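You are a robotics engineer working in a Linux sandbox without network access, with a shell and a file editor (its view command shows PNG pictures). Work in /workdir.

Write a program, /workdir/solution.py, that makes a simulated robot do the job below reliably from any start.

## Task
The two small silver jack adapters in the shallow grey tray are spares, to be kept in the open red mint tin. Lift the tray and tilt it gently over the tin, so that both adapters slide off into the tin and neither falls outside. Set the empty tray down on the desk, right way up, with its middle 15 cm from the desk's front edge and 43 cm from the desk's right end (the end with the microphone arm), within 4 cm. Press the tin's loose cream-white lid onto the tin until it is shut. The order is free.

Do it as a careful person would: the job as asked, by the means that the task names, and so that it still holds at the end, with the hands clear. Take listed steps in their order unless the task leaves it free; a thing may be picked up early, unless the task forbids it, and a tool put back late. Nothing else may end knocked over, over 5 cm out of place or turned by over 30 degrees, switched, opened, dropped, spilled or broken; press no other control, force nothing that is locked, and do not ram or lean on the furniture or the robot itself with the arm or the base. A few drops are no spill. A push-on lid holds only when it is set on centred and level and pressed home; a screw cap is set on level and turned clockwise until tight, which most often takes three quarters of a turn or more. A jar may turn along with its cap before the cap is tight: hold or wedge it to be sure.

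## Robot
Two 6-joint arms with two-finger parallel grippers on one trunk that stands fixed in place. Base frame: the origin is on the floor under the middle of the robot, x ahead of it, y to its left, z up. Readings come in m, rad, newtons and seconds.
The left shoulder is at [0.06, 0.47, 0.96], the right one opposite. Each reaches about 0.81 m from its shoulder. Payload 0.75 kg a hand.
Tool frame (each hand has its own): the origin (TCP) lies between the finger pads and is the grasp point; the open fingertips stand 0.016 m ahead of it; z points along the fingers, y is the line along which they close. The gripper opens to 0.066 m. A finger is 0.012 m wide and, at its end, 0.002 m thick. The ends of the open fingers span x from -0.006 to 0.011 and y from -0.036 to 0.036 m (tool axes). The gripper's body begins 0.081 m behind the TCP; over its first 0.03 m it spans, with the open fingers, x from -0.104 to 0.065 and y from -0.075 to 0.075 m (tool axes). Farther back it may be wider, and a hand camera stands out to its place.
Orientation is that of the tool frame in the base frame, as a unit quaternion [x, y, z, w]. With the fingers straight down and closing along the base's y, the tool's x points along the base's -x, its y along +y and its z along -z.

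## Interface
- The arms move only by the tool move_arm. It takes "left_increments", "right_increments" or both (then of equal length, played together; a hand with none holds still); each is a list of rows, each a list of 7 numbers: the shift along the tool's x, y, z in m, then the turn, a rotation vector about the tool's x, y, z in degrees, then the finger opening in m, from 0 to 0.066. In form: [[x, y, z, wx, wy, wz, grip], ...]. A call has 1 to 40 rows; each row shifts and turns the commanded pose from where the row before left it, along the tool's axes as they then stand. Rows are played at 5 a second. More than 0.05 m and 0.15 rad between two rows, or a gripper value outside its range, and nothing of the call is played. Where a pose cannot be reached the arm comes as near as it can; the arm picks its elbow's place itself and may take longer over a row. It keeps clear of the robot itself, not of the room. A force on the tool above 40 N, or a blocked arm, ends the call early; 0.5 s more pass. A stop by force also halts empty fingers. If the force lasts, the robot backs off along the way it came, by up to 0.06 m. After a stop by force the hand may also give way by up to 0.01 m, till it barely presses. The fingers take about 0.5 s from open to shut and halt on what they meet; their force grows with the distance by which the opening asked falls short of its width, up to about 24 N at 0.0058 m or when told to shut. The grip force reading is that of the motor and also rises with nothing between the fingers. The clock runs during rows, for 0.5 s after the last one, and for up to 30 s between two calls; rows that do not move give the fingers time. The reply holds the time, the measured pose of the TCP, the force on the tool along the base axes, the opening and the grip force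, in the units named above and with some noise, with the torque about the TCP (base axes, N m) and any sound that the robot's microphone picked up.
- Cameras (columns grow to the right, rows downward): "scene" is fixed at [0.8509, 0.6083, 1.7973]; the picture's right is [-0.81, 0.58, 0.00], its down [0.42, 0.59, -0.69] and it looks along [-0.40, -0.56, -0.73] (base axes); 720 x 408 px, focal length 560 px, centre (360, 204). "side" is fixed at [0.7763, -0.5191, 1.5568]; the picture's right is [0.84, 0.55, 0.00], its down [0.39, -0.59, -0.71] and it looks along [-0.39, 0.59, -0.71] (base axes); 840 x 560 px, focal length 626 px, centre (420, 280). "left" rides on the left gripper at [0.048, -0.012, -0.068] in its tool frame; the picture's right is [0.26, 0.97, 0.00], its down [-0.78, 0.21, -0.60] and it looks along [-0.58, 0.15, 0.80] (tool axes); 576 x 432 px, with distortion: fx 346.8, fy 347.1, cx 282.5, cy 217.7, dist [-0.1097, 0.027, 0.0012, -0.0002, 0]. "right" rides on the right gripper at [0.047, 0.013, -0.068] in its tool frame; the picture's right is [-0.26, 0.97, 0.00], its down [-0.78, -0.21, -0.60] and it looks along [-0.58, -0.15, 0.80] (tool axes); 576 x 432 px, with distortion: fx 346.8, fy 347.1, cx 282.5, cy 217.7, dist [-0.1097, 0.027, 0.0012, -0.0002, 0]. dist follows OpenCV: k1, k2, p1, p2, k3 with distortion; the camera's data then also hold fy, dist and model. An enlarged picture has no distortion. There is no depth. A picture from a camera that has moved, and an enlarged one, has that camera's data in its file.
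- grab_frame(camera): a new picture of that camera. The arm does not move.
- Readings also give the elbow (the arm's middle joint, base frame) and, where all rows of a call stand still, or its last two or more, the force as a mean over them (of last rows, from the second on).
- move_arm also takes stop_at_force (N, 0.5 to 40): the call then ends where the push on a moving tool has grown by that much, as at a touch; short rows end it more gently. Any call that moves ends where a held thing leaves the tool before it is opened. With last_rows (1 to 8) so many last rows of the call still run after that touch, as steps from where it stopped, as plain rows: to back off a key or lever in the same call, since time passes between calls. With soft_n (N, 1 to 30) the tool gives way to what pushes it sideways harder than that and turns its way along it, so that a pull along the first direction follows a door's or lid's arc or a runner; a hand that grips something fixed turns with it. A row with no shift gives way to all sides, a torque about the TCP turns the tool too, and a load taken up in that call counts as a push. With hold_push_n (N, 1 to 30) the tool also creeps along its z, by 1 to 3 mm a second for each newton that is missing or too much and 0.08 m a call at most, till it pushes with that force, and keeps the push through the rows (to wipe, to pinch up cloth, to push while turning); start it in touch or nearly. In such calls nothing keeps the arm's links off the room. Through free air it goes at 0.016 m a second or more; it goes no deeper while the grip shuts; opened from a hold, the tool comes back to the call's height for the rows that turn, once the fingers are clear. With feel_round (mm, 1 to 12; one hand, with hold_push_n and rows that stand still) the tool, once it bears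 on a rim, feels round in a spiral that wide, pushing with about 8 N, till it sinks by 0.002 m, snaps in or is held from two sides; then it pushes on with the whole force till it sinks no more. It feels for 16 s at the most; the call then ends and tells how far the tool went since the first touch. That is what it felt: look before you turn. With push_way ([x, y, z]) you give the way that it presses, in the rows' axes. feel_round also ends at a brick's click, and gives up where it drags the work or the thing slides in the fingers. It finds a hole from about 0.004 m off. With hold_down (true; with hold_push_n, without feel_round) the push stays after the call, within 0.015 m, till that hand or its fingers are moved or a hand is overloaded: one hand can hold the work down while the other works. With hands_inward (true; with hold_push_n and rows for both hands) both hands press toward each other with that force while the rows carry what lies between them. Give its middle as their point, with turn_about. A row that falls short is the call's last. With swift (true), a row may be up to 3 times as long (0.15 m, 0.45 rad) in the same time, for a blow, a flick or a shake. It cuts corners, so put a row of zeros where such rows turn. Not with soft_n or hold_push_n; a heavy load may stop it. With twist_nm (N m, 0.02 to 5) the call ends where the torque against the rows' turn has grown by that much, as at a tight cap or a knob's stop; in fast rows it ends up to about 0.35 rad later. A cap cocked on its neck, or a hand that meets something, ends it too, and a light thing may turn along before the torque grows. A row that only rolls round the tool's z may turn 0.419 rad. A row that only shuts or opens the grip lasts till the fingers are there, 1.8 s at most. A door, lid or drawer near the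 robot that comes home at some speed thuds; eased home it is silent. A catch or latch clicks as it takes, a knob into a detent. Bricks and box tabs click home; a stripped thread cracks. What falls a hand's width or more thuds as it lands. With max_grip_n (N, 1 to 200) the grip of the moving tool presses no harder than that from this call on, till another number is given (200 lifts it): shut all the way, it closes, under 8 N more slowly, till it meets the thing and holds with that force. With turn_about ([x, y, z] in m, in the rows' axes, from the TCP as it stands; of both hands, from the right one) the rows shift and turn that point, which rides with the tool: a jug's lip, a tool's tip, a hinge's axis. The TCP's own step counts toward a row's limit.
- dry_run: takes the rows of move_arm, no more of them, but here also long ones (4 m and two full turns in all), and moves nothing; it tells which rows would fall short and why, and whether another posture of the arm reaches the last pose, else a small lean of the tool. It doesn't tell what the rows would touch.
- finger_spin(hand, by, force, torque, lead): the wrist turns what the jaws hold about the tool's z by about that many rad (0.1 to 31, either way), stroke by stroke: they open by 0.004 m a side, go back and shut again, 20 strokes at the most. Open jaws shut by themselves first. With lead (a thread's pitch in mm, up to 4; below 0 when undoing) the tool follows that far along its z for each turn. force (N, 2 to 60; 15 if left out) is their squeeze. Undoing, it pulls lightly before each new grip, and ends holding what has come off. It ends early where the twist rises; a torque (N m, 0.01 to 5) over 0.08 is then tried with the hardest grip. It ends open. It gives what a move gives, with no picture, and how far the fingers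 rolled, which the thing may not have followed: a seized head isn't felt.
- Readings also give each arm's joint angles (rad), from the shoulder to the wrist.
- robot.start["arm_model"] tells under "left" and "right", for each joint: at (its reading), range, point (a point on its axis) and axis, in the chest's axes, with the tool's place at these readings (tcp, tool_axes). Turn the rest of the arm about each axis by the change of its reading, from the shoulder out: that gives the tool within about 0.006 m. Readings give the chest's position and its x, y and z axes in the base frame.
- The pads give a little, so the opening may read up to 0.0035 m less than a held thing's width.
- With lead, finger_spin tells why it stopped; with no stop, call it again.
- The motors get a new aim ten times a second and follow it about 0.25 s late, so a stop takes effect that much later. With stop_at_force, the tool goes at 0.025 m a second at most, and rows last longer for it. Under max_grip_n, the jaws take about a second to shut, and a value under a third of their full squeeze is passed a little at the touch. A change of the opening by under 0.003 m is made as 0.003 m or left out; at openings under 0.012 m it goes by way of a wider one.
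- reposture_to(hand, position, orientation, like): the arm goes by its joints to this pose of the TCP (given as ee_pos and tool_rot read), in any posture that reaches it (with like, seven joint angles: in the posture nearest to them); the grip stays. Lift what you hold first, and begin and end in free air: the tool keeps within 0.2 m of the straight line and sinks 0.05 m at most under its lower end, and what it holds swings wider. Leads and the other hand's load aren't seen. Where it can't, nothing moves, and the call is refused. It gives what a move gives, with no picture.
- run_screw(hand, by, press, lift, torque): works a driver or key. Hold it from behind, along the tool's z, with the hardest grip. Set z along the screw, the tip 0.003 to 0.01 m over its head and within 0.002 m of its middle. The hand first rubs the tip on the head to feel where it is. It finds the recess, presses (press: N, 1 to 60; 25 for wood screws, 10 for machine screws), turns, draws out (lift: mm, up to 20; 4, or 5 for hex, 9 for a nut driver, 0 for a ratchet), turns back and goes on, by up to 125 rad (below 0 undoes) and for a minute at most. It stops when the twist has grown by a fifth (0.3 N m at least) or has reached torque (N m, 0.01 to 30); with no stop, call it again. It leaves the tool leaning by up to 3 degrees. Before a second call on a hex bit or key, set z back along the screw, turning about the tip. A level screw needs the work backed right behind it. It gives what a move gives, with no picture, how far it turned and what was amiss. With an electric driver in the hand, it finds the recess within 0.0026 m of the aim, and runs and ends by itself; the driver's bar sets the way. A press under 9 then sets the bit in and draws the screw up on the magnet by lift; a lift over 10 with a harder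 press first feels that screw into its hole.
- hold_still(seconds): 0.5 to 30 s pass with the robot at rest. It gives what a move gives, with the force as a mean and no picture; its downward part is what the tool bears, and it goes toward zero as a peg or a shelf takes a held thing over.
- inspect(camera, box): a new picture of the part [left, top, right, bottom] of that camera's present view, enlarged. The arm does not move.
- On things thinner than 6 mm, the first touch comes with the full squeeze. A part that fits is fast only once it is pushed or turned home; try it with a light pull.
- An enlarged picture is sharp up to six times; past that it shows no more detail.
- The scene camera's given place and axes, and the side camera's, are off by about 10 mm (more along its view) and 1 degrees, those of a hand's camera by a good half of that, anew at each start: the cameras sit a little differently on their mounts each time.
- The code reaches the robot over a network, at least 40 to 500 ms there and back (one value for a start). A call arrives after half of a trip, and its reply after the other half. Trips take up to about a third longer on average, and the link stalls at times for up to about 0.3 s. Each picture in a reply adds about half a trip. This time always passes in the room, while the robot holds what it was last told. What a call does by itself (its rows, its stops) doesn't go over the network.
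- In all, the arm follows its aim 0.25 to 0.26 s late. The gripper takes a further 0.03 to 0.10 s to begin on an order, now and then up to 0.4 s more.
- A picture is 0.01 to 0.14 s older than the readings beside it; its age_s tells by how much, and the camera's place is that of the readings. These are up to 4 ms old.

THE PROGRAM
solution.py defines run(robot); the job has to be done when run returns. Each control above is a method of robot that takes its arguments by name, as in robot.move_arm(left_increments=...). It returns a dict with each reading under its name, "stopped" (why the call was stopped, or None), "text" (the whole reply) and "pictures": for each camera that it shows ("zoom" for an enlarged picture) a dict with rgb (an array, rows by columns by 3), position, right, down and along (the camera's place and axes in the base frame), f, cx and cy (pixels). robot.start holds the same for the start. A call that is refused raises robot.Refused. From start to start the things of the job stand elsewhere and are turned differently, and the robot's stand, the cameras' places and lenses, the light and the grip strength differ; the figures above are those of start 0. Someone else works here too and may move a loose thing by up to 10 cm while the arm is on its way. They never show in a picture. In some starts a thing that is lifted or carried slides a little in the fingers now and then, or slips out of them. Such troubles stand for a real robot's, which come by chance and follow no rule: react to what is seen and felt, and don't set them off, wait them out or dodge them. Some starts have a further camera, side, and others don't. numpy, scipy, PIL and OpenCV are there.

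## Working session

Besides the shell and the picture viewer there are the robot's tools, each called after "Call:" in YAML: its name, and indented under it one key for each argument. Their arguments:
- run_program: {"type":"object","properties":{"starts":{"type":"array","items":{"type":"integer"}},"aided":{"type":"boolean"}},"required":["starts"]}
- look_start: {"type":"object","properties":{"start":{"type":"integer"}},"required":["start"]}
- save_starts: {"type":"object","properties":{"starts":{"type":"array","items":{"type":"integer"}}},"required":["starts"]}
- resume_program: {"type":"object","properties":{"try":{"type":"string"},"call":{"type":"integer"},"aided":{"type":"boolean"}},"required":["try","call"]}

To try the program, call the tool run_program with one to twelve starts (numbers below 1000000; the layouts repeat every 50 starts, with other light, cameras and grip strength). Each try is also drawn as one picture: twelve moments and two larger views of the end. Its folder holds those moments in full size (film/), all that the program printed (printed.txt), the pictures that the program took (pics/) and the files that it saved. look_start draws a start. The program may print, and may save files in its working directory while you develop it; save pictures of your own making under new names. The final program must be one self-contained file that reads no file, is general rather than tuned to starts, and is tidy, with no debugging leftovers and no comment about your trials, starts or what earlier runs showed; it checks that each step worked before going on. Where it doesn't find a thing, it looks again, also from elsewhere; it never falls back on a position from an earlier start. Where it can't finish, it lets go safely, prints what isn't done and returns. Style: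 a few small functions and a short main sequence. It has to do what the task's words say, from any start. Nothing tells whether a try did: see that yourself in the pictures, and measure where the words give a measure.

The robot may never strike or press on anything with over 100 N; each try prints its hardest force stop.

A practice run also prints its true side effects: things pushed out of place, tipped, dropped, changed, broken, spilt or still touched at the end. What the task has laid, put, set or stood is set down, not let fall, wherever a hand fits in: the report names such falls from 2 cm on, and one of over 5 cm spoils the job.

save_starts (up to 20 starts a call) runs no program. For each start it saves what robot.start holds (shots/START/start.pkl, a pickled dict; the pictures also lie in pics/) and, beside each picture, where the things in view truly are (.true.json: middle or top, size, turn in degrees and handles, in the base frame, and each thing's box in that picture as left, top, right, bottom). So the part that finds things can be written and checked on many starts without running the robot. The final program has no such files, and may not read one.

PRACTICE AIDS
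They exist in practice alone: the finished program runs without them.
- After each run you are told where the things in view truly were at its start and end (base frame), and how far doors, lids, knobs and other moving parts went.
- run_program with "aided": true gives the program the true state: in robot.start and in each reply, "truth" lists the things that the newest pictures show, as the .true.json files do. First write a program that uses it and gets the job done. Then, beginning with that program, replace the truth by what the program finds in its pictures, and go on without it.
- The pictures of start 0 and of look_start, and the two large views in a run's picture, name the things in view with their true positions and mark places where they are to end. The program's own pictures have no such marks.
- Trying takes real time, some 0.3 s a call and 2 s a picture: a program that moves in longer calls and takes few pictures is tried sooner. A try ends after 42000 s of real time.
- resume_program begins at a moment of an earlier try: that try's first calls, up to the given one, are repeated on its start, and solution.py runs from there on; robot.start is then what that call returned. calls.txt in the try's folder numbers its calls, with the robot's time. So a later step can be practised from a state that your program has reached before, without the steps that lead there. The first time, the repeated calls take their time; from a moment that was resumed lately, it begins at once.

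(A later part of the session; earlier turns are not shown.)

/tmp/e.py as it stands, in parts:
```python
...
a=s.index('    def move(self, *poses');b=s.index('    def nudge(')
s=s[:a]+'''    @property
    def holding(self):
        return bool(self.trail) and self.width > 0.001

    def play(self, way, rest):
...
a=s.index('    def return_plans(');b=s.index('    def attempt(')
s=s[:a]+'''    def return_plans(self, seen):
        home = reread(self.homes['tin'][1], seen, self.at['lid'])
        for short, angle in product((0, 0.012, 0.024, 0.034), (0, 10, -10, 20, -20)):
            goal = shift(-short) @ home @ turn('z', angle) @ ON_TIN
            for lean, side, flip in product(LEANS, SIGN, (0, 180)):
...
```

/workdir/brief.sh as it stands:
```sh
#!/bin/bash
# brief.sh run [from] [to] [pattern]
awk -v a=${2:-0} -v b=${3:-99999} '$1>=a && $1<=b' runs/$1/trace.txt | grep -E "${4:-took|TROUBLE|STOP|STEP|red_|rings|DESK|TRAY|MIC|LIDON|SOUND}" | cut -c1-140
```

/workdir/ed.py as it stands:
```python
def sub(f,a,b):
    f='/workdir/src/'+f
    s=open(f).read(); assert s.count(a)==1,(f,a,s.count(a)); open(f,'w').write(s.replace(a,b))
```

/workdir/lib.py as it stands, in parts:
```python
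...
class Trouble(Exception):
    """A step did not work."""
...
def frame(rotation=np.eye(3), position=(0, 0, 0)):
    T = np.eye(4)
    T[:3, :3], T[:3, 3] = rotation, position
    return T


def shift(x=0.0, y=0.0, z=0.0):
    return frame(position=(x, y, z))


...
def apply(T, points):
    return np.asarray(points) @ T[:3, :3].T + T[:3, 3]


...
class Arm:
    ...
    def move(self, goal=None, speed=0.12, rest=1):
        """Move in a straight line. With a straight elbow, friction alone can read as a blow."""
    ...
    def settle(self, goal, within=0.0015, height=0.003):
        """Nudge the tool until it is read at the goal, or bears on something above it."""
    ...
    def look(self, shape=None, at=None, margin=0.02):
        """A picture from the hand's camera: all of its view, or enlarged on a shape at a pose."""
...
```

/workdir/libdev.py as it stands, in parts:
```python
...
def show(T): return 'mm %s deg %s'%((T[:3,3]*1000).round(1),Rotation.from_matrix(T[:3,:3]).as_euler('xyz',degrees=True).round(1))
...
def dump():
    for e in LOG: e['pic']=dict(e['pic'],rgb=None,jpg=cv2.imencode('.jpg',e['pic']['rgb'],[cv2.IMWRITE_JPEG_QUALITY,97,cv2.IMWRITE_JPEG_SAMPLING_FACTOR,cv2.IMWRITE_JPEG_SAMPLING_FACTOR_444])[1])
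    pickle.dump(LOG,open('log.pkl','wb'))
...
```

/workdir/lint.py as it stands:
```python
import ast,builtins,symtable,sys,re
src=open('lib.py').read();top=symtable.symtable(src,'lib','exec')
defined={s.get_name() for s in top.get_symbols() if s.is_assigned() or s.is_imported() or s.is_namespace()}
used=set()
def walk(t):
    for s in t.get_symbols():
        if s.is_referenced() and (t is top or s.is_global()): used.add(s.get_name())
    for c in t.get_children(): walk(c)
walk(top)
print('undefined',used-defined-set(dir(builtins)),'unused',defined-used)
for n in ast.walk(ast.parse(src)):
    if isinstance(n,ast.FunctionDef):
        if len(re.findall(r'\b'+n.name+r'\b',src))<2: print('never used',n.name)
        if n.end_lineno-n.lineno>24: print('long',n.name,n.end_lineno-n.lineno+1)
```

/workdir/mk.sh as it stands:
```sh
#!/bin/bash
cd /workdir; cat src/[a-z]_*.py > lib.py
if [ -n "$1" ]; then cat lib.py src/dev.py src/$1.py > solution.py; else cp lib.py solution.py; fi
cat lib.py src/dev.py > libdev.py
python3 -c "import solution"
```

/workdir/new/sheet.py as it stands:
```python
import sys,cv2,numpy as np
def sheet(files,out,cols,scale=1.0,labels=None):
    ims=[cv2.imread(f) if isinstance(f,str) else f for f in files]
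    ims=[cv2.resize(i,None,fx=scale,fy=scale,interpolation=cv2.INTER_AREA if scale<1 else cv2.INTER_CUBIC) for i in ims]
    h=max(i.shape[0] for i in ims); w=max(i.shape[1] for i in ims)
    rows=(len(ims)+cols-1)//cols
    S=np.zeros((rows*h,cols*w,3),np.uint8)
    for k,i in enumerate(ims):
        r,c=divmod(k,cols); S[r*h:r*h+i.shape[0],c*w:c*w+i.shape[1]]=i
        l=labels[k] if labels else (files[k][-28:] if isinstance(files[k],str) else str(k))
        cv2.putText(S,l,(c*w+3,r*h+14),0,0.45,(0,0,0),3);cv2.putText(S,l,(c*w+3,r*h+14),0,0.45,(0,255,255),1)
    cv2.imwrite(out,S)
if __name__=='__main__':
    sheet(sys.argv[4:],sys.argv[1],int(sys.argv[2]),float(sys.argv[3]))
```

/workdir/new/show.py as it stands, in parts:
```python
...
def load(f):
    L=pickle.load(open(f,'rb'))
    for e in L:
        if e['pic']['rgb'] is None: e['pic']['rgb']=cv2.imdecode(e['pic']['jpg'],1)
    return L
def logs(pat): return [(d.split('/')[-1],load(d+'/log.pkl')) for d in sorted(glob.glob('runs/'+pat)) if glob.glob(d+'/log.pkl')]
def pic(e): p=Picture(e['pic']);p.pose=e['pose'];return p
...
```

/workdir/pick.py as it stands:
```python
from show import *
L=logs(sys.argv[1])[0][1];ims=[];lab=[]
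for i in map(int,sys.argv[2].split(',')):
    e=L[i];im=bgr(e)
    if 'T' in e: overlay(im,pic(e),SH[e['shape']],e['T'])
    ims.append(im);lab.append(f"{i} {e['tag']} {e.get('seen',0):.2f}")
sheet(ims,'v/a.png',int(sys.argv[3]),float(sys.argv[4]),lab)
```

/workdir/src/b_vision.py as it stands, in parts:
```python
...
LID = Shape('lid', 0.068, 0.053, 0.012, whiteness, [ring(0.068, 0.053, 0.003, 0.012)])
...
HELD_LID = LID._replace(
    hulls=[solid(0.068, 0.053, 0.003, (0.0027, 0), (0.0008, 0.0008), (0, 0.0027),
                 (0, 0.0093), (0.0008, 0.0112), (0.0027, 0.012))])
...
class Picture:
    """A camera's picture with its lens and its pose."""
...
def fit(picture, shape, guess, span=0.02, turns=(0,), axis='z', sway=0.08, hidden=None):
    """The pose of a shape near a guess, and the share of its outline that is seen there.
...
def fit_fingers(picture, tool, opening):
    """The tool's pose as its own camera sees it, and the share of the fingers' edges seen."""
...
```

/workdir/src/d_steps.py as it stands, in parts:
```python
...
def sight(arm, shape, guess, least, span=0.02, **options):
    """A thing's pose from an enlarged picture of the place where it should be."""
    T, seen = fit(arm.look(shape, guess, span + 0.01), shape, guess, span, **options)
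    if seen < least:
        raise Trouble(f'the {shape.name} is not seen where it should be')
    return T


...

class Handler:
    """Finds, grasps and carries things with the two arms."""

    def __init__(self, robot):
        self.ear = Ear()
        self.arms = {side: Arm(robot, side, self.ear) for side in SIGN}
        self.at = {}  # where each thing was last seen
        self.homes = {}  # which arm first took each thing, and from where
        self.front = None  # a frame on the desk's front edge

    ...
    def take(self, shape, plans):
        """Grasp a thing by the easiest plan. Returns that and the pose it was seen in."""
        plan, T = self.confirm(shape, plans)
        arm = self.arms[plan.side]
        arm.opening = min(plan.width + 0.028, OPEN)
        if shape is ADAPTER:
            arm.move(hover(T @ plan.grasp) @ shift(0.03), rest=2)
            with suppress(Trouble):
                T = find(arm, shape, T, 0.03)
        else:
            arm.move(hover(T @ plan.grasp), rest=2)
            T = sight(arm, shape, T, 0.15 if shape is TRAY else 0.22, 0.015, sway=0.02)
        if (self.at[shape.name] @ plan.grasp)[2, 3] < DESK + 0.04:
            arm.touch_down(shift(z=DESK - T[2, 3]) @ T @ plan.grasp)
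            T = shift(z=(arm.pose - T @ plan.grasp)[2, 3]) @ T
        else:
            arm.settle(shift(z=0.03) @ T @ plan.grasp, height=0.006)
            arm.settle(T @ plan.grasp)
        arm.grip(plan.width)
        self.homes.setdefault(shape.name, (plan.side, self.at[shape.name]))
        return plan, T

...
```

```bash
cd /workdir; awk '$1>=298 && $1<=312' runs/057_start86/moves.txt | cut -c1-200; echo; for r in runs/05[07]_start*; do echo $r; grep -B1 -E "set_fingers<grip<" $r/moves.txt | grep -E "nudge<settle<take" | cut -c1-170; done
```

```text
298 r examine<confirm<take pose 339.3,-81.8,1004.7 cmd-pose 1,3,-4 F [-8, -13, -6] q [55, 10, 0, 90, -1, 59, 3] lag [0.2, 1.1, -0.9, -0.2, 0.6, -0.0] w 0.0659
301 r take<g<carry pose 422.7,-29.6,934.0 cmd-pose 2,-0,-5 F [-13, -10, 1] q [40, 25, 0, 93, 60, 36, -90] lag [-0.1, 0.8, -0.6, -0.8, 0.3, 0.6] w 0.0659
303 r nudge<settle<take pose 416.5,-13.1,901.7 cmd-pose 1,3,-5 F [-10, -10, 3] q [42, 30, 0, 92, 62, 34, -91] lag [0.4, 0.7, -0.7, -1.3, -0.7, 1.3] w 0.0659
304 r nudge<settle<take pose 419.5,-5.3,893.3 cmd-pose -6,-7,-32 F [5, 3, 16] q [43, 32, 0, 92, 69, 31, -97] lag [0.4, 2.2, 1.2, -1.9, -1.1, -0.7] w 0.0659
305 r set_fingers<grip<g pose 416.1,-10.8,871.4 cmd-pose -3,-1,-10 F [1, 0, 4] q [43, 33, 0, 93, 67, 31, -98] lag [0.3, 0.7, 0.4, -0.5, -0.6, 0.3] w 0.0
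306 r set_fingers<let_go<clear pose 415.8,-10.7,870.7 cmd-pose -3,-2,-9 F [2, 0, 5] q [43, 33, 0, 93, 68, 31, -98] lag [0.3, 0.6, 0.4, -0.7, -0.6, 0.7] w 0.025
307 r nudge<let_go<clear pose 411.8,-26.2,920.0 cmd-pose 1,-1,12 F [12, 12, -4] q [42, 26, 0, 94, 60, 34, -90] lag [-0.1, -1.4, 0.1, -0.7, -0.1, 0.7] w 0.025
308 r park<clear<attempt pose 221.2,-280.5,970.1 cmd-pose -1,1,-0 F [8, 9, 2] q [52, -28, 0, 136, -3, 57, 13] lag [0.8, 0.2, -0.2, -0.7, 0.5, 1.1] w 0.0657
309 l examine<tin_at_home<return_tin pose 349.0,93.6,995.7 cmd-pose -0,-3,-3 F [-9, 12, -3] q [53, 10, 0, 92, -1, 58, 3] lag [-0.2, 0.7, -0.5, -0.0, -0.1, 0.2] w 0.0659
312 l park<use<confirm pose 241.3,297.6,1017.7 cmd-pose -1,2,2 F [9, -10, 1] q [44, -27, 0, 125, -1, 72, 4] lag [0.1, -0.5, -0.1, 0.1, 0.8, -0.2] w 0.0659

runs/050_start66
117 l nudge<settle<take pose 293.9,34.6,859.6 cmd-pose -1,4,-10 F [2, -3, 6] q [58, 25, 0, 97, 16, 41, -23] lag [0.2, 0.7, 0.8, -0.4, -0.6, 0.5] w 0.0659
359 l nudge<settle<take pose 430.4,19.6,879.4 cmd-pose -3,1,-10 F [5, -5, 6] q [47, 50, 0, 45, 11, 80, -47] lag [-0.2, 0.4, 1.1, 0.1, -0.9, 0.2] w 0.0659
runs/050_start71
143 l nudge<settle<take pose 544.1,-22.9,864.0 cmd-pose 0,2,-6 F [0, -2, 5] q [45, 48, 0, 68, 3, 12, 0] lag [0.1, 0.4, 0.5, 1.0, -0.5, -0.6] w 0.0659
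164 l nudge<settle<take pose 499.1,1.5,862.7 cmd-pose -3,1,-11 F [3, -1, 6] q [43, 42, 0, 75, 32, 26, -41] lag [-0.1, 0.9, 0.2, -0.5, -0.0, 0.5] w 0.0659
399 l nudge<settle<take pose 435.1,30.5,872.7 cmd-pose -4,1,-11 F [1, -1, 4] q [36, 38, 0, 84, 65, 49, -100] lag [0.0, 1.0, 0.3, -0.2, 0.5, 0.2] w 0.0659
runs/050_start72
86 r nudge<settle<take pose 474.5,62.8,859.4 cmd-pose 3,2,4 F [-14, -16, 2] q [54, 48, 0, 63, -11, 28, 22] lag [-0.1, 0.2, -0.7, -0.6, -0.2, 0.3] w 0.066
326 r nudge<settle<take pose 422.9,-25.4,878.4 cmd-pose 3,0,-2 F [-14, -13, 4] q [41, 33, 0, 87, 52, 40, -78] lag [-0.0, 0.4, -0.2, 0.1, -0.6, -0.6] w 0.066
runs/050_start73
80 l nudge<settle<take pose 550.0,148.2,871.2 cmd-pose 3,-4,23 F [-2, 1, -9] q [36, 39, 0, 69, -11, 53, 22] lag [-0.2, -2.0, -0.4, -0.0, -0.0, 0.1] w 0.03
292 l nudge<settle<take pose 424.4,18.4,868.5 cmd-pose -3,-1,-7 F [3, -2, 5] q [42, 36, 0, 81, 43, 43, -81] lag [-0.3, 0.6, -0.0, 0.3, -0.0, -0.2] w 0.066
runs/050_start74
86 l nudge<settle<take pose 499.0,71.3,857.8 cmd-pose 2,-4,22 F [0, 2, -7] q [51, 47, 0, 61, -29, 63, 75] lag [-0.3, -2.1, 0.3, 0.9, -0.5, -0.4] w 0.0659
326 l nudge<settle<take pose 430.5,24.3,871.7 cmd-pose -2,1,-6 F [5, -3, 5] q [42, 39, 0, 73, 31, 53, -67] lag [-0.2, 0.5, 0.2, 0.3, 0.0, 0.1] w 0.0659
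runs/050_start75
92 r nudge<settle<take pose 582.9,-1.8,849.6 cmd-pose 7,2,36 F [-1, 0, -8] q [38, 54, 0, 56, 32, 27, -50] lag [-0.2, -2.8, -0.1, 0.1, -0.6, -0.4] w 0.0661
120 r nudge<settle<take pose 436.3,-37.3,855.5 cmd-pose 3,4,19 F [-6, -6, -8] q [47, 39, 0, 72, 6, 52, -32] lag [0.1, -1.9, 0.1, -0.3, -0.6, 0.3] w 0.0658
354 r nudge<settle<take pose 416.5,-27.3,861.3 cmd-pose -0,-2,-8 F [3, 1, 4] q [41, 33, 0, 95, 67, 32, -101] lag [-0.1, 0.8, 0.3, 1.0, -0.2, -0.9] w 0.0661
runs/050_start76
109 r nudge<settle<take pose 351.0,21.1,859.1 cmd-pose -2,-2,-9 F [2, 4, 6] q [63, 41, 0, 68, -11, 58, 47] lag [0.0, 0.6, 0.4, 0.2, -0.2, 0.2] w 0.0659
404 r nudge<settle<take pose 427.6,-17.3,876.9 cmd-pose -3,1,-7 F [4, 3, 5] q [45, 42, 0, 64, 19, 62, -42] lag [0.2, 0.7, 0.1, 0.6, -0.1, 0.1] w 0.0655
runs/050_start77
97 l nudge<settle<take pose 480.1,79.9,860.8 cmd-pose 1,-2,20 F [18, -14, -3] q [37, 41, 0, 68, 19, 58, -52] lag [-0.2, -2.3, 0.6, 0.2, -0.5, 0.2] w 0.0661
321 l nudge<settle<take pose 433.3,24.5,877.6 cmd-pose -3,-0,-8 F [4, -2, 5] q [44, 42, 0, 63, 20, 63, -58] lag [-0.2, 0.5, 0.5, 0.1, -0.3, 0.1] w 0.0658
runs/050_start78
103 l nudge<settle<take pose 578.3,215.1,858.7 cmd-pose 4,2,21 F [20, -12, -4] q [28, 39, 0, 71, -6, 52, 26] lag [0.1, -2.4, 0.7, 1.2, -0.7, -0.5] w 0.0659
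318 l nudge<settle<take pose 430.9,20.6,877.0 cmd-pose 5,-2,23 F [8, -8, -6] q [44, 43, 0, 63, 22, 63, -57] lag [0.2, -1.9, -0.8, 0.1, 0.4, 0.2] w 0.0655
runs/050_start79
78 r nudge<settle<take pose 526.5,-47.6,857.8 cmd-pose -3,-0,-7 F [4, 2, 5] q [37, 47, 0, 60, 22, 50, -38] lag [0.1, 0.4, 0.4, 0.2, -0.1, -0.0] w 0.0661
441 r nudge<settle<take pose 434.1,-44.9,873.7 cmd-pose -4,1,-6 F [3, 1, 6] q [41, 36, 0, 79, 32, 50, -60] lag [0.3, 0.5, 0.3, 0.3, -0.2, -0.2] w 0.0655
runs/050_start80
78 l nudge<settle<take pose 447.9,27.6,861.5 cmd-pose -2,1,-7 F [2, -1, 4] q [55, 39, 0, 74, -28, 47, 64] lag [-0.0, 0.5, 0.6, 0.1, -0.6, 0.1] w 0.066
289 l nudge<settle<take pose 434.5,27.9,875.2 cmd-pose -0,4,-7 F [1, -3, 5] q [41, 39, 0, 74, 34, 53, -72] lag [0.2, 0.2, 0.8, 0.0, -0.5, 0.1] w 0.066
runs/050_start81
86 l nudge<settle<take pose 570.2,110.3,860.0 cmd-pose 3,0,19 F [10, -8, -4] q [31, 43, 0, 69, 18, 41, -27] lag [-0.0, -2.1, 0.7, 0.6, -0.9, -0.4] w 0.066
297 l nudge<settle<take pose 433.1,23.8,879.6 cmd-pose -2,1,-8 F [5, -3, 6] q [41, 39, 0, 72, 34, 54, -68] lag [0.0, 0.4, 0.9, -0.6, -0.6, 0.3] w 0.0659
runs/057_start100
runs/057_start104
76 l nudge<settle<take pose 500.8,45.4,859.3 cmd-pose -1,2,-8 F [4, -4, 6] q [43, 40, 0, 74, 5, 36, -19] lag [0.0, 0.7, 0.1, 0.4, 0.1, 0.0] w 0.0659
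430 l nudge<settle<take pose 432.2,-4.9,874.8 cmd-pose -2,2,-12 F [6, -4, 5] q [45, 41, 0, 69, 27, 50, -64] lag [-0.2, 0.7, 0.7, 0.7, -0.8, -0.0] w 0.0655
runs/057_start107
80 r nudge<settle<take pose 505.2,76.5,860.2 cmd-pose 3,1,2 F [-9, -8, 3] q [49, 52, 0, 59, 17, 19, -22] lag [-0.1, 0.2, -0.4, -0.2, -0.5, 0.1] w 0.066
305 r nudge<settle<take pose 424.8,-29.0,879.0 cmd-pose -2,-2,-8 F [2, 0, 5] q [40, 31, 0, 97, 76, 31, -103] lag [0.1, 0.5, 0.4, -0.4, -0.4, 0.4] w 0.0655
runs/057_start75
89 r nudge<settle<take pose 584.9,-1.5,854.7 cmd-pose -1,1,28 F [25, 18, -8] q [38, 54, 0, 57, 34, 26, -52] lag [0.2, -3.1, 1.5, 0.5, -0.4, -0.6] w 0.0661
115 r nudge<settle<take pose 438.8,-37.2,854.3 cmd-pose -3,-3,-8 F [4, 3, 7] q [47, 40, 0, 71, 6, 53, -32] lag [0.1, 0.1, 1.5, 0.0, -1.3, -0.4] w 0.0655
337 r nudge<settle<take pose 420.9,-31.0,866.3 cmd-pose 1,0,18 F [4, 5, -8] q [40, 32, 0, 95, 70, 33, -104] lag [-0.1, -2.2, 0.7, 1.1, -0.2, -1.3] w 0.0661
runs/057_start79
78 r nudge<settle<take pose 527.1,-47.6,859.5 cmd-pose -2,-1,-7 F [4, 2, 5] q [37, 47, 0, 60, 22, 50, -37] lag [0.0, 0.4, 0.5, 0.1, -0.2, -0.7] w 0.0661
336 r nudge<settle<take pose 434.3,-50.3,874.3 cmd-pose 5,1,20 F [4, 3, -7] q [39, 39, 0, 73, 33, 59, -71] lag [-0.0, -2.1, -0.2, -0.7, -0.3, 0.4] w 0.0661
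runs/057_start82
80 l nudge<settle<take pose 396.1,103.8,861.9 cmd-pose -3,4,-7 F [3, -2, 2] q [45, 24, 0, 99, 12, 38, -9] lag [0.1, 0.4, 0.5, 0.2, 0.3, -0.3] w 0.066
298 l nudge<settle<take pose 434.0,27.4,885.8 cmd-pose 3,-3,22 F [-3, 3, -9] q [42, 41, 0, 64, 25, 64, -58] lag [-0.1, -1.8, -0.6, 0.4, 0.1, -0.2] w 0.066
runs/057_start83
77 l nudge<settle<take pose 389.4,126.9,855.7 cmd-pose -1,3,-8 F [1, -2, 6] q [50, 24, 0, 98, -14, 45, 46] lag [0.1, 0.8, 0.2, 0.2, -0.0, -0.1] w 0.066
296 l nudge<settle<take pose 430.7,19.6,871.8 cmd-pose -1,-1,15 F [1, -2, -4] q [45, 46, 0, 58, 19, 69, -55] lag [-0.1, -1.9, 0.8, -0.3, -0.3, 0.1] w 0.066
runs/057_start85
runs/057_start86
77 l nudge<settle<take pose 535.2,49.5,863.5 cmd-pose 2,1,-4 F [-12, 8, 2] q [36, 41, 0, 75, 34, 30, -52] lag [0.1, 0.7, -0.7, 1.2, 0.4, -1.3] w 0.03
304 r nudge<settle<take pose 419.5,-5.3,893.3 cmd-pose -6,-7,-32 F [5, 3, 16] q [43, 32, 0, 92, 69, 31, -97] lag [0.4, 2.2, 1.2, -1.9, -1.1, -0.7] w 0.0659
319 r nudge<settle<take pose 369.6,3.8,874.6 cmd-pose -1,-2,-9 F [2, 1, 4] q [53, 27, 0, 104, 92, 12, -107] lag [0.1, 0.8, -0.0, -3.8, -0.4, 3.7] w 0.0657
runs/057_start87
116 l nudge<settle<take pose 531.1,84.7,855.7 cmd-pose 6,-2,24 F [-1, -1, -4] q [31, 47, 0, 60, 29, 58, -70] lag [0.0, -2.2, -0.2, 0.3, -0.5, -0.1] w 0.066
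368 l nudge<settle<take pose 429.6,18.0,875.9 cmd-pose 5,-4,26 F [-2, 2, -8] q [43, 38, 0, 74, 31, 51, -67] lag [-0.1, -2.1, -0.7, 0.3, -0.1, -0.5] w 0.066
runs/057_start88
94 l nudge<settle<take pose 482.9,30.5,855.0 cmd-pose 3,1,18 F [14, -12, -5] q [39, 46, 0, 62, 26, 55, -61] lag [0.2, -2.0, 0.7, 0.1, -0.5, 0.3] w 0.0661
314 l nudge<settle<take pose 434.8,14.7,871.2 cmd-pose -1,3,-8 F [1, -1, 6] q [44, 41, 0, 68, 26, 55, -62] lag [0.1, 0.3, 0.9, -0.0, -0.6, 0.2] w 0.0661
runs/057_start89
93 l nudge<settle<take pose 325.5,30.6,858.8 cmd-pose -2,2,-9 F [3, -3, 6] q [54, 30, 0, 89, 19, 48, -54] lag [0.1, 1.0, 0.1, -0.5, 0.1, 0.4] w 0.066
318 r nudge<settle<take pose 427.9,-6.9,881.7 cmd-pose -2,-1,-9 F [3, 3, 5] q [45, 36, 0, 78, 28, 42, -59] lag [0.1, 0.6, 0.5, -0.1, -0.3, 0.0] w 0.066
336 l nudge<settle<take pose 372.6,15.7,871.0 cmd-pose 2,-3,20 F [2, -4, -5] q [53, 40, 0, 66, 8, 67, -44] lag [-0.1, -2.2, 0.2, 0.2, -0.3, -0.4] w 0.066
```

```bash
cd /workdir; cat src/exp19.py | head -60; cat src/exp18.py; ./brief.sh 057_start86 290 325 '.' ; sed -n 298,308p runs/057_start86/calls.txt | cut -c1-200
```

```text
import sys,traceback,time
_fit,_marks,_run,_corner,_refine=fit,adapters_along,run,desk_corner,refine
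OUT=open('trace.txt','w')
def say(*a): print(TRUTH.get('call'),*a,file=OUT,flush=True)
def mm(v): return ','.join('%.0f'%(x*1000) for x in v)
def show(T): return mm(T[:3,3])+'/'+','.join('%.0f'%a for a in Rotation.from_matrix(T[:3,:3]).as_euler('xyz',degrees=True))
def fit(picture,shape,guess,span=0.02,turns=(0,),axis='z',sway=0.08,hidden=None):
    T,q=_fit(picture,shape,guess,span,turns,axis,sway,hidden)
    f=sys._getframe(3);tag=f.f_code.co_name if f.f_code.co_name!='find' else f.f_back.f_code.co_name
    name='tilted' if shape is TILTED_TRAY else shape.name
    keep(tag,picture,T=T,shape=name,seen=q,guess=guess,span=span,turns=turns,sway=sway,hidden=hidden,call=TRUTH['call'])
    try: t=true(shape.name);e='E %s/%.0f'%(mm(apply(T,(0,0,shape.height/2))-apply(t,(0,0,shape.height/2))),heading(inv(facing(t,T))@T))
    except Exception: e=''
    say('#%d'%(len(LOG)-1),tag,name,'%.2f'%q,show(T),'G',mm((T-guess)[:3,3]),e)
    return T,q
_fingers=fit_fingers
def fit_fingers(picture,tool,opening):
    T,q=_fingers(picture,tool,opening)
    keep('cal',picture,seen=q,tool=T);say('#%d'%(len(LOG)-1),'cal %.2f'%q,mm((inv(picture.pose)@tool-inv(picture.pose)@T)[:3,3]))
    return T,q
def probe(eye,angle):
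    t=eye.robot.grab_frame(camera='left').get('truth')
    if not t: return
    g=lambda n:[x for x in t if x['name']==n]
    if not(g('mint tin') and g('badge blank tray')): return
    tin=facing(true('tin',t),WORK);tr_=g('badge blank tray')[0];th=tr_['tilt'];c=apply(inv(tin),tr_['centre']);R=turn('x',-th)
    lip=c+apply(R,(0,.0475,.007));low=c[2]+min(apply(R,(0,.05,.007))[2],apply(R,(0,.05,-.007))[2])-.07
    say('POUR',angle,th,'tin',mm(tin[:2,3]),'lip',mm(lip[:2]),'gap',mm([low]),'ad',[mm(apply(inv(tin),x['centre'])) for x in g('jack adapter')])
_bar=spot_adapter
def spot_adapter(picture,near,radius):
    try: T=_bar(picture,near,radius)
    except Trouble: keep('bar',picture);say('#%d'%(len(LOG)-1),'bar none');raise
    keep('bar',picture,T=T,shape='adapter');say('#%d'%(len(LOG)-1),'bar',show(T));return T
def adapters_along(picture,tray):
    m=_marks(picture,tray);keep('marks',picture,T=tray,shape='tray',seen=m[0] if m else 0);say('#%d'%(len(LOG)-1),'marks',m and mm(m));return m
_red=red_unchanged
def red_unchanged(a,b):
    r=_red(a,b);say('red_unchanged %.2f'%r);return r
_rings=dark_rings
def dark_rings(picture,tin):
    n=_rings(picture,tin);keep('above',picture,T=tin,shape='tin',seen=n);say('#%d'%(len(LOG)-1),'rings',n);return n
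_sight=sight
def sight(arm,shape,guess,least,span=0.02,**o):
    if shape is TILTED_TRAY: probe(arm,sys._getframe(1).f_locals['angle'])
    return _sight(arm,shape,guess,least,span,**o)
def desk_corner(picture,tray):
    keep('desk',picture,T=tray,shape='tray');return _corner(picture,tray)
def wrap(cls,name,after=None):
    f=getattr(cls,name)
    def g(s,*a,**k):
        try: r=f(s,*a,**k)
        except Trouble as t: say(name,'TROUBLE',t);raise
        if after: after(s,r,*a,**k)
        return r
    g.__name__=name;setattr(cls,name,g)
def state():
    return [(n,mm(true(n)[:3,3]),round(heading(true(n)))) for n in('tin','lid') if NAMES[n] in TRUTH['all']]
wrap(Arm,'touch_down',lambda s,r,goal,*a:say('touch',s.side,mm((s.pose-goal)[:3,3]),round(s.reading[s.side+'_contact_force'][2])))
wrap(Arm,'grip',lambda s,r,w:say('grip',s.side,s.width))

def run(robot):
    print([l for l in robot.start['text'].split('\n') if 'heard' in l or 'right_width' in l])
    tr(robot)
    r=robot.move_arm(right_increments=[[0,0,0,0,0,0,0.066]]*4);print([l for l in r['text'].split('\n') if 'heard' in l])
    tr(robot)
    for k in range(6):
        r=robot.move_arm(right_increments=[[0,0,0,0,0,0,0]]*4);print(r['right_width'],[l for l in r['text'].split('\n') if 'heard' in l])
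        r=robot.move_arm(right_increments=[[0,0,0,0,0,0,0.066]]*4);print([l for l in r['text'].split('\n') if 'heard' in l])
        tr(robot)
292 press None
293 ==== STEP shut_tin True [('tin', '424,4,800', -97), ('lid', '424,4,870', -97)]
296 #63 examine lid 0.96 430,2,869/-2,-0,85 G 1,-2,-1 E 6,-2,-1/2
300 #64 examine lid 0.97 430,14,871/-4,1,86 G -1,-2,1 E 5,10,1/3
302 #65 take lid 0.72 419,16,860/-4,2,85 G -10,2,-11 E -5,12,-10/2
305 grip TROUBLE the right hand has missed its grasp
305 take TROUBLE the right hand has missed its grasp
311 #66 examine lid 0.90 391,13,867/-2,-1,70 G 4,-1,-3 E 7,-4,-3/1
315 #67 examine lid 0.95 386,26,874/-4,-0,71 G -2,-2,4 E 2,9,4/2
317 #68 take lid 0.69 381,31,865/-4,0,71 G -6,5,-9 E -4,14,-5/2
320 grip right 0.0519
320 took lid right lean 50 to 569,82,870/0,0,48
298 404.6 s move_arm
299 404.8 s grab_frame
300 405.2 s inspect
301 408.4 s move_arm
302 408.6 s inspect
303 410.3 s move_arm
304 411.9 s move_arm
305 413.8 s move_arm
306 415.5 s move_arm
307 417.8 s move_arm
308 421.6 s move_arm
```

```bash
cd /workdir; cat > src/exp20.py <<'EOF'

def run(robot):
    def shot(n):
        r=robot.grab_frame(camera='right');p=r['pictures']['right']
        cv2.imwrite('h%d.png'%n,p['rgb'][...,::-1]);pickle.dump(dict(p,tool=(r['right_ee_pos'],r['right_tool_rot'])),open('h%d.pkl'%n,'wb'))
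        print(n,r['right_ee_pos'],r['right_contact_force'],[(x['name'],x['centre'],x['yaw'],x['tilt']) for x in r['truth'] if 'tin' in x['name']])
        return r
    r=shot(0)
    R=Rotation.from_quat(r['right_tool_rot']).as_matrix()
    for k in range(1,5):
        d=R.T@[0,0,-.006]
        robot.move_arm(right_increments=[[*d,0,0,0,.066],[0,0,0,0,0,0,.066]])
        shot(k)
EOF
./mk.sh exp20
```

```text
(no output)
```

Call:
resume_program:
  try: "057_start86"
  call: 303
  aided: true

```text
start 86: the program crashed; ended at 411 s after 1 calls; force stops 0; side effects: red tin was pushed out of place; picture: runs/058_start86/film.png
truly, at the start (base frame, m): badge blank tray middle [0.5, -0.08, 0.807], turned -90.0 degrees; mint tin middle [0.565, 0.072, 0.835], turned -153.0 degrees; jack adapter middle [0.5, -0.096, 0.809], turned -90.0 degrees; jack adapter middle [0.509, -0.071, 0.809], turned -90.0 degrees; studio desk top [0.52, 0.09, 0.8], turned -90.0 degrees; microphone boom middle [0.522, -0.236, 1.223], turned to 45.0 degrees (shut -5.0, open 45.0); mint tin lid middle [0.5, 0.2, 0.806], turned -90.0 degrees
truly, at the end (base frame, m): badge blank tray middle [0.485, -0.198, 0.807], turned -118.0 degrees; mint tin middle [0.424, 0.004, 0.835], turned -97.0 degrees; jack adapter middle [0.416, 0.009, 0.808], turned 90.0 degrees; jack adapter middle [0.428, 0.0, 0.808], turned 91.0 degrees; studio desk top [0.52, 0.09, 0.8], turned -90.0 degrees; mint tin lid middle [0.424, 0.004, 0.876], turned -97.0 degrees; right arrow key middle [0.367, 0.009, 0.678], slid to -0.0 (shut 0.0, open 0.002); down arrow key middle [0.367, 0.028, 0.678], slid to -0.0 (shut 0.0, open 0.002); left arrow key middle [0.367, 0.048, 0.678], slid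 to -0.0 (shut 0.0, open 0.002); gate pedal footswitch middle [0.666, -0.092, 0.847], slid to -0.0 (shut 0.0, open 0.004); right control key middle [0.367, 0.104, 0.678], slid to -0.0 (shut 0.0, open 0.002); chorus pedal footswitch middle [0.696, -0.017, 0.847], slid to -0.0 (shut 0.0, open 0.004); right alt key middle [0.367, 0.134, 0.678], slid to -0.0 (shut 0.0, open 0.002); gate pedal middle [0.7, -0.095, 0.82], turned -95.0 degrees; computer keyboard middle [0.409, 0.17, 0.667], turned -90.0 degrees; pick box lid middle [0.72, 0.065, 0.849], turned -78.0 degrees
truly, parts that move: microphone boom turns from -5 (shut) to 45 (open) degrees: 45 at the start, 45 to 45 on the way, 45 at the end; microphone arm turns from -20 (shut) to 80 (open) degrees: -20 at the start, -20 to -20 on the way, -20 at the end; space bar slides from 0 (shut) to 2 (open) mm: -0 at the start, -0 to -0 on the way, -0 at the end; function key slides from 0 (shut) to 2 (open) mm: -0 at the start, -0 to -0 on the way, -0 at the end; right alt key slides from 0 (shut) to 2 (open) mm: -0 at the start, -0 to -0 on the way, -0 at the end; left alt key slides from 0 (shut) to 2 (open) mm: -0 at the start, -0 to -0 on the way, -0 at the end; right control key slides from 0 (shut) to 2 (open) mm: -0 at the start, -0 to -0 on the way, -0 at the end; left control key slides from 0 (shut) to 2 (open) mm: -0 at the start, -0 to -0 on the way, -0 at the end
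Traceback (most recent call last):
  File "solution.py", line 1337, in run
    r=shot(0)
  File "solution.py", line 1334, in shot
    cv2.imwrite('h%d.png'%n,p['rgb'][...,::-1]);pickle.dump(dict(p,tool=(r['right_ee_pos'],r['right_tool_rot'])),open('h%d.pkl'%n,'wb'))
                                                                         ~^^^^^^^^^^^^^^^^
KeyError: 'right_ee_pos'
```

```bash
cd /workdir; cat > src/exp20.py <<'EOF'

def run(robot):
    def shot(n,s):
        r=robot.grab_frame(camera='right');p=r['pictures']['right']
        cv2.imwrite('h%d.png'%n,p['rgb'][...,::-1]);pickle.dump(dict(p,tool=(s['right_ee_pos'],s['right_tool_rot'])),open('h%d.pkl'%n,'wb'))
        print(n,s['right_ee_pos'],s['right_contact_force'],[(x['name'],x['centre'],x['yaw'],x['tilt']) for x in r['truth'] if 'tin' in x['name']])
    s=robot.start;shot(0,s)
    R=Rotation.from_quat(s['right_tool_rot']).as_matrix()
    for k in range(1,6):
        d=R.T@[0,0,-.006]
        s=robot.move_arm(right_increments=[[*map(float,d),0,0,0,.066],[0,0,0,0,0,0,.066]])
        shot(k,s)
EOF
./mk.sh exp20
```

```text
(no output)
```

Call:
resume_program:
  try: "057_start86"
  call: 303
  aided: true

```text
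start 86: the program ran to its end; ended at 418 s after 11 calls; force stops 0; side effects: red tin was pushed out of place; red tin/cap is still touched; picture: runs/059_start86/film.png
truly, at the start (base frame, m): badge blank tray middle [0.5, -0.08, 0.807], turned -90.0 degrees; mint tin middle [0.565, 0.072, 0.835], turned -153.0 degrees; jack adapter middle [0.5, -0.096, 0.809], turned -90.0 degrees; jack adapter middle [0.509, -0.071, 0.809], turned -90.0 degrees; studio desk top [0.52, 0.09, 0.8], turned -90.0 degrees; microphone boom middle [0.522, -0.236, 1.223], turned to 45.0 degrees (shut -5.0, open 45.0); mint tin lid middle [0.5, 0.2, 0.806], turned -90.0 degrees
truly, at the end (base frame, m): badge blank tray middle [0.485, -0.198, 0.807], turned -118.0 degrees; mint tin middle [0.424, 0.004, 0.835], turned -97.0 degrees; studio desk top [0.52, 0.09, 0.8], turned -90.0 degrees; mint tin lid middle [0.424, 0.004, 0.876], turned -97.0 degrees; up arrow key middle [0.387, 0.028, 0.678], slid to -0.0 (shut 0.0, open 0.002); right arrow key middle [0.367, 0.009, 0.678], slid to -0.0 (shut 0.0, open 0.002); down arrow key middle [0.367, 0.028, 0.678], slid to -0.0 (shut 0.0, open 0.002); left arrow key middle [0.367, 0.048, 0.678], slid to -0.0 (shut 0.0, open 0.002); right shift key middle [0.391, 0.094, 0.678], slid to -0.0 (shut 0.0, open 0.002); gate pedal footswitch middle [0.666, -0.092, 0.847], slid to -0.0 (shut 0.0, open 0.004); right control key middle [0.367, 0.104, 0.678], slid to -0.0 (shut 0.0, open 0.002); slash key middle [0.391, 0.134, 0.678], slid to -0.0 (shut 0.0, open 0.002); chorus pedal footswitch middle [0.696, -0.017, 0.847], slid to -0.0 (shut 0.0, open 0.004); right alt key middle [0.367, 0.134, 0.678], slid to -0.0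 (shut 0.0, open 0.002); full stop key middle [0.391, 0.154, 0.678], slid to -0.0 (shut 0.0, open 0.002); gate pedal middle [0.7, -0.095, 0.82], turned -95.0 degrees
truly, parts that move: microphone boom turns from -5 (shut) to 45 (open) degrees: 45 at the start, 45 to 45 on the way, 45 at the end; up arrow key slides from 0 (shut) to 2 (open) mm: -0 at the start, -0 to -0 on the way, -0 at the end; right arrow key slides from 0 (shut) to 2 (open) mm: -0 at the start, -0 to -0 on the way, -0 at the end; down arrow key slides from 0 (shut) to 2 (open) mm: -0 at the start, -0 to -0 on the way, -0 at the end; left arrow key slides from 0 (shut) to 2 (open) mm: -0 at the start, -0 to -0 on the way, -0 at the end; gate pedal footswitch slides from 0 (shut) to 4 (open) mm: -0 at the start, -0 to -0 on the way, -0 at the end; right shift key slides from 0 (shut) to 2 (open) mm: -0 at the start, -0 to -0 on the way, -0 at the end; right control key slides from 0 (shut) to 2 (open) mm: -0 at the start, -0 to -0 on the way, -0 at the end
0 [0.4167, -0.0128, 0.9017] [-9.6, -10.3, 4.3] [('mint tin', [0.424, 0.004, 0.835], -97.0, 0), ('mint tin lid', [0.424, 0.004, 0.876], -97.0, 0)]
1 [0.4172, -0.0113, 0.8968] [-6.7, -7.6, 4.5] [('mint tin', [0.424, 0.004, 0.835], -97.0, 0), ('mint tin lid', [0.424, 0.004, 0.876], -97.0, 0)]
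2 [0.4186, -0.0102, 0.8945] [-3.9, -4.7, 5.1] [('mint tin', [0.424, 0.004, 0.835], -97.0, 0), ('mint tin lid', [0.424, 0.004, 0.876], -97.0, 0)]
3 [0.42, -0.0085, 0.8942] [0.4, -1.5, 7.0] [('mint tin', [0.424, 0.004, 0.835], -97.0, 0), ('mint tin lid', [0.424, 0.004, 0.876], -97.0, 0)]
4 [0.4204, -0.0074, 0.8939] [0.4, -2.3, 10.8] [('mint tin', [0.424, 0.004, 0.835], -97.0, 0), ('mint tin lid', [0.424, 0.004, 0.876], -97.0, 0)]
5 [0.421, -0.0053, 0.8932] [1.5, -0.6, 14.2] [('mint tin', [0.424, 0.004, 0.835], -97.0, 0), ('mint tin lid', [0.424, 0.004, 0.876], -97.0, 0)]
```

```bash
cd /workdir; python3 - <<'EOF'
import cv2,numpy as np
ims=[cv2.imread(f'runs/059_start86/h{n}.png') for n in (0,2,5)]
ims.append(cv2.resize(cv2.imread(sorted(__import__('glob').glob('runs/059_start86/film/*'))[-1]),(576,432)))
cv2.imwrite('v/a.png',np.vstack([np.hstack(ims[:2]),np.hstack(ims[2:])]))
EOF
```

```text
(no output)
```

View /workdir/v/a.png

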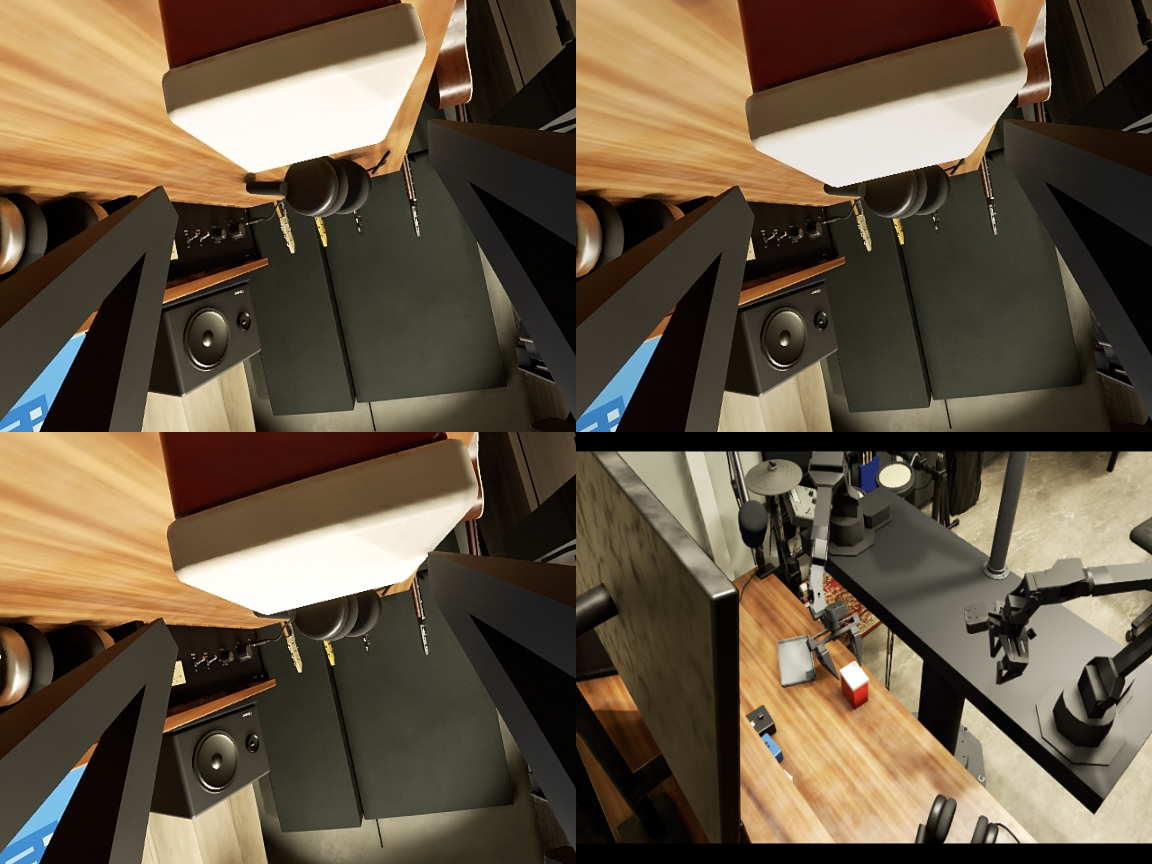

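```bash
cd /workdir; cat show.py; cat > t113.py <<'EOF'
from show import *
import pickle
L=logs('057_start86')
e=L[65];print(show(e['T']),e['seen'])
d=pickle.load(open('runs/059_start86/h0.pkl','rb'))
tool=frame(Rotation.from_quat(d['tool'][1]).as_matrix(),d['tool'][0])
p=Picture(d);Tt,q=fit_fingers(p,tool,0.066);print('fingers',q)
cal=[x for x in L if x['tag']=='cal'][0]
m0=inv(cal['tool'])@cal['pose'];m1=inv(Tt)@p.pose
print(show(m0),show(m1))
p.pose=tool@m0
print('lid by hover sight in tool',show(inv(tool)@e['T']))
ims=[]
for sh in (LID,HELD_LID):
    T,q=fit(p,sh,e['T'],0.015,sway=0.02);print(q,show(T),'| in tool',show(inv(tool)@T), apply(inv(tool)@T,(-.02,0,.012)),apply(inv(tool)@T,(.02,0,.012)))
    T,q=fit(pic(e),sh,e['guess'],0.015,sway=0.02);print('hover',q,show(T))
EOF
python3 t113.py; python3 pick.py 057_start86 64,65 2 1
```

```text
from libdev import *
from sheet import sheet
import glob,sys
def load(f):
    L=pickle.load(open(f,'rb'))
    for e in L:
        if e['pic']['rgb'] is None: e['pic']['rgb']=cv2.imdecode(e['pic']['jpg'],1)
    return L
def logs(pat): return [(d.split('/')[-1],load(d+'/log.pkl')) for d in sorted(glob.glob('runs/'+pat)) if glob.glob(d+'/log.pkl')]
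def pic(e): p=Picture(e['pic']);p.pose=e['pose'];return p
def bgr(e): return np.ascontiguousarray(e['pic']['rgb'][:,:,::-1])
def overlay(im,p,shape,T,col=(255,0,0)):
    X,N=trace(p,tray_edges(p,T) if shape is TRAY else silhouette(p,shape.hulls[0],T),T,shape.length/30)
    for u in p.project(apply(T,X)): cv2.circle(im,tuple(np.round(u*8).astype(int).tolist()),8,col,-1,cv2.LINE_AA,3)
    return im
SH={s.name:s for s in(TIN,LID,TRAY,ADAPTER)};SH['tilted']=TILTED_TRAY
if __name__=='__main__':
    ims,lab=[],[]
    for n,L in logs(sys.argv[1]):
        for i,e in enumerate(L):
            if any(t in e['tag'] for t in sys.argv[2].split(',')):
                im=bgr(e)
                if 'T' in e: overlay(im,pic(e),SH[e['shape']],e['T'])
                ims.append(im);lab.append(f"{n[4:]} {i} {e['tag']} {e.get('seen',0):.2f}")
    k=int(sys.argv[5]) if len(sys.argv)>5 else 0
    sheet(ims[k:k+24],'v/a.png',int(sys.argv[3]),float(sys.argv[4]),lab[k:k+24]);print(len(ims))Traceback (most recent call last):
  File "/workdir/t113.py", line 4, in <module>
    e=L[65];print(show(e['T']),e['seen'])
      ~^^^^
IndexError: list index out of range
```

View /workdir/v/a.png

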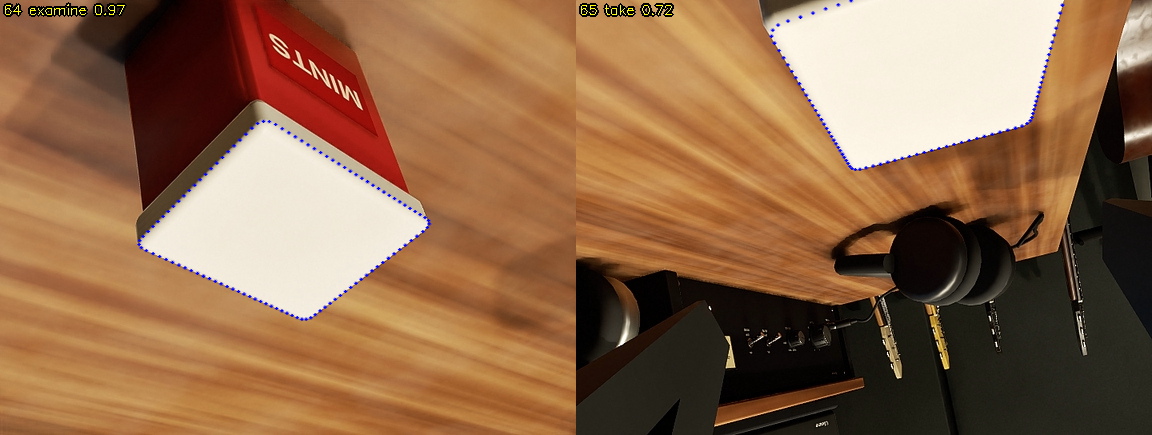

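```bash
cd /workdir; sed -i "s/L=logs('057_start86')/L=logs('057_start86')[0][1]/" t113.py; python3 t113.py
```

```text
mm [419.1  16.1 860. ] deg [-3.8  1.7 85.4] 0.7245953610989988
fingers 0.33527658641953906
mm [ 41.9   8.2 -55.5] deg [-36.6   0.1 105.2] mm [ 57.4   1.3 -53.9] deg [-36.5   0.1 105. ]
lid by hover sight in tool mm [12.3  2.3 49.2] deg [ 179.4  -50.6 -179.5]
0.8678413583412133 mm [416.3  16.5 862.3] deg [-3.8  1.1 85.4] | in tool mm [10.3  5.  47.8] deg [ 179.3  -50.  -179.5] [0.014  0.0052 0.0247] [-0.0117  0.0049  0.0554]
hover 0.7257989034138288 mm [419.1  15.9 860. ] deg [-3.8  1.6 85.4]
0.9320969258207171 mm [415.8  13.  864. ] deg [-3.9  1.5 85.4] | in tool mm [11.3  5.1 44. ] deg [ 179.3  -50.4 -179.5] [0.0148 0.0053 0.0209] [-0.0107  0.0051  0.0517]
hover 0.6633351844989932 mm [418.8  12.8 862.6] deg [-3.8  1.8 85.4]
```

```bash
cd /workdir; cp -r src src_v10; cat > e1.py <<'EOF'
from ed import sub
sub('d_steps.py', '''        else:
            arm.settle(shift(z=0.03) @ T @ plan.grasp, height=0.006)
            arm.settle(T @ plan.grasp)
        arm.grip''', '''        else:
            T = close_in(arm, shape, T, plan.grasp)
        arm.grip''')
sub('d_steps.py', '''class Handler:
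''', '''def close_in(arm, shape, T, grasp):
    """Lower the open fingers round a tall thing, after a last look. Returns the pose it saw."""
    above = shift(z=0.03) @ grasp
    arm.settle(T @ above, height=0.006)
    arm.move(rest=2)
    with suppress(Trouble):
        T = sight(arm, shape, T, 0.5, 0.006, sway=0.02)
    arm.low = True
    arm.settle(T @ above, height=0.006)
    arm.settle(T @ grasp)
    if (arm.pose - T @ grasp)[2, 3] > 0.01:
        raise Trouble(f'a finger has landed on the {shape.name}')
    return T


class Handler:
''')
EOF
python3 e1.py; python3 lint.py; ./mk.sh log
```

```text
undefined set() unused {'run'}
```

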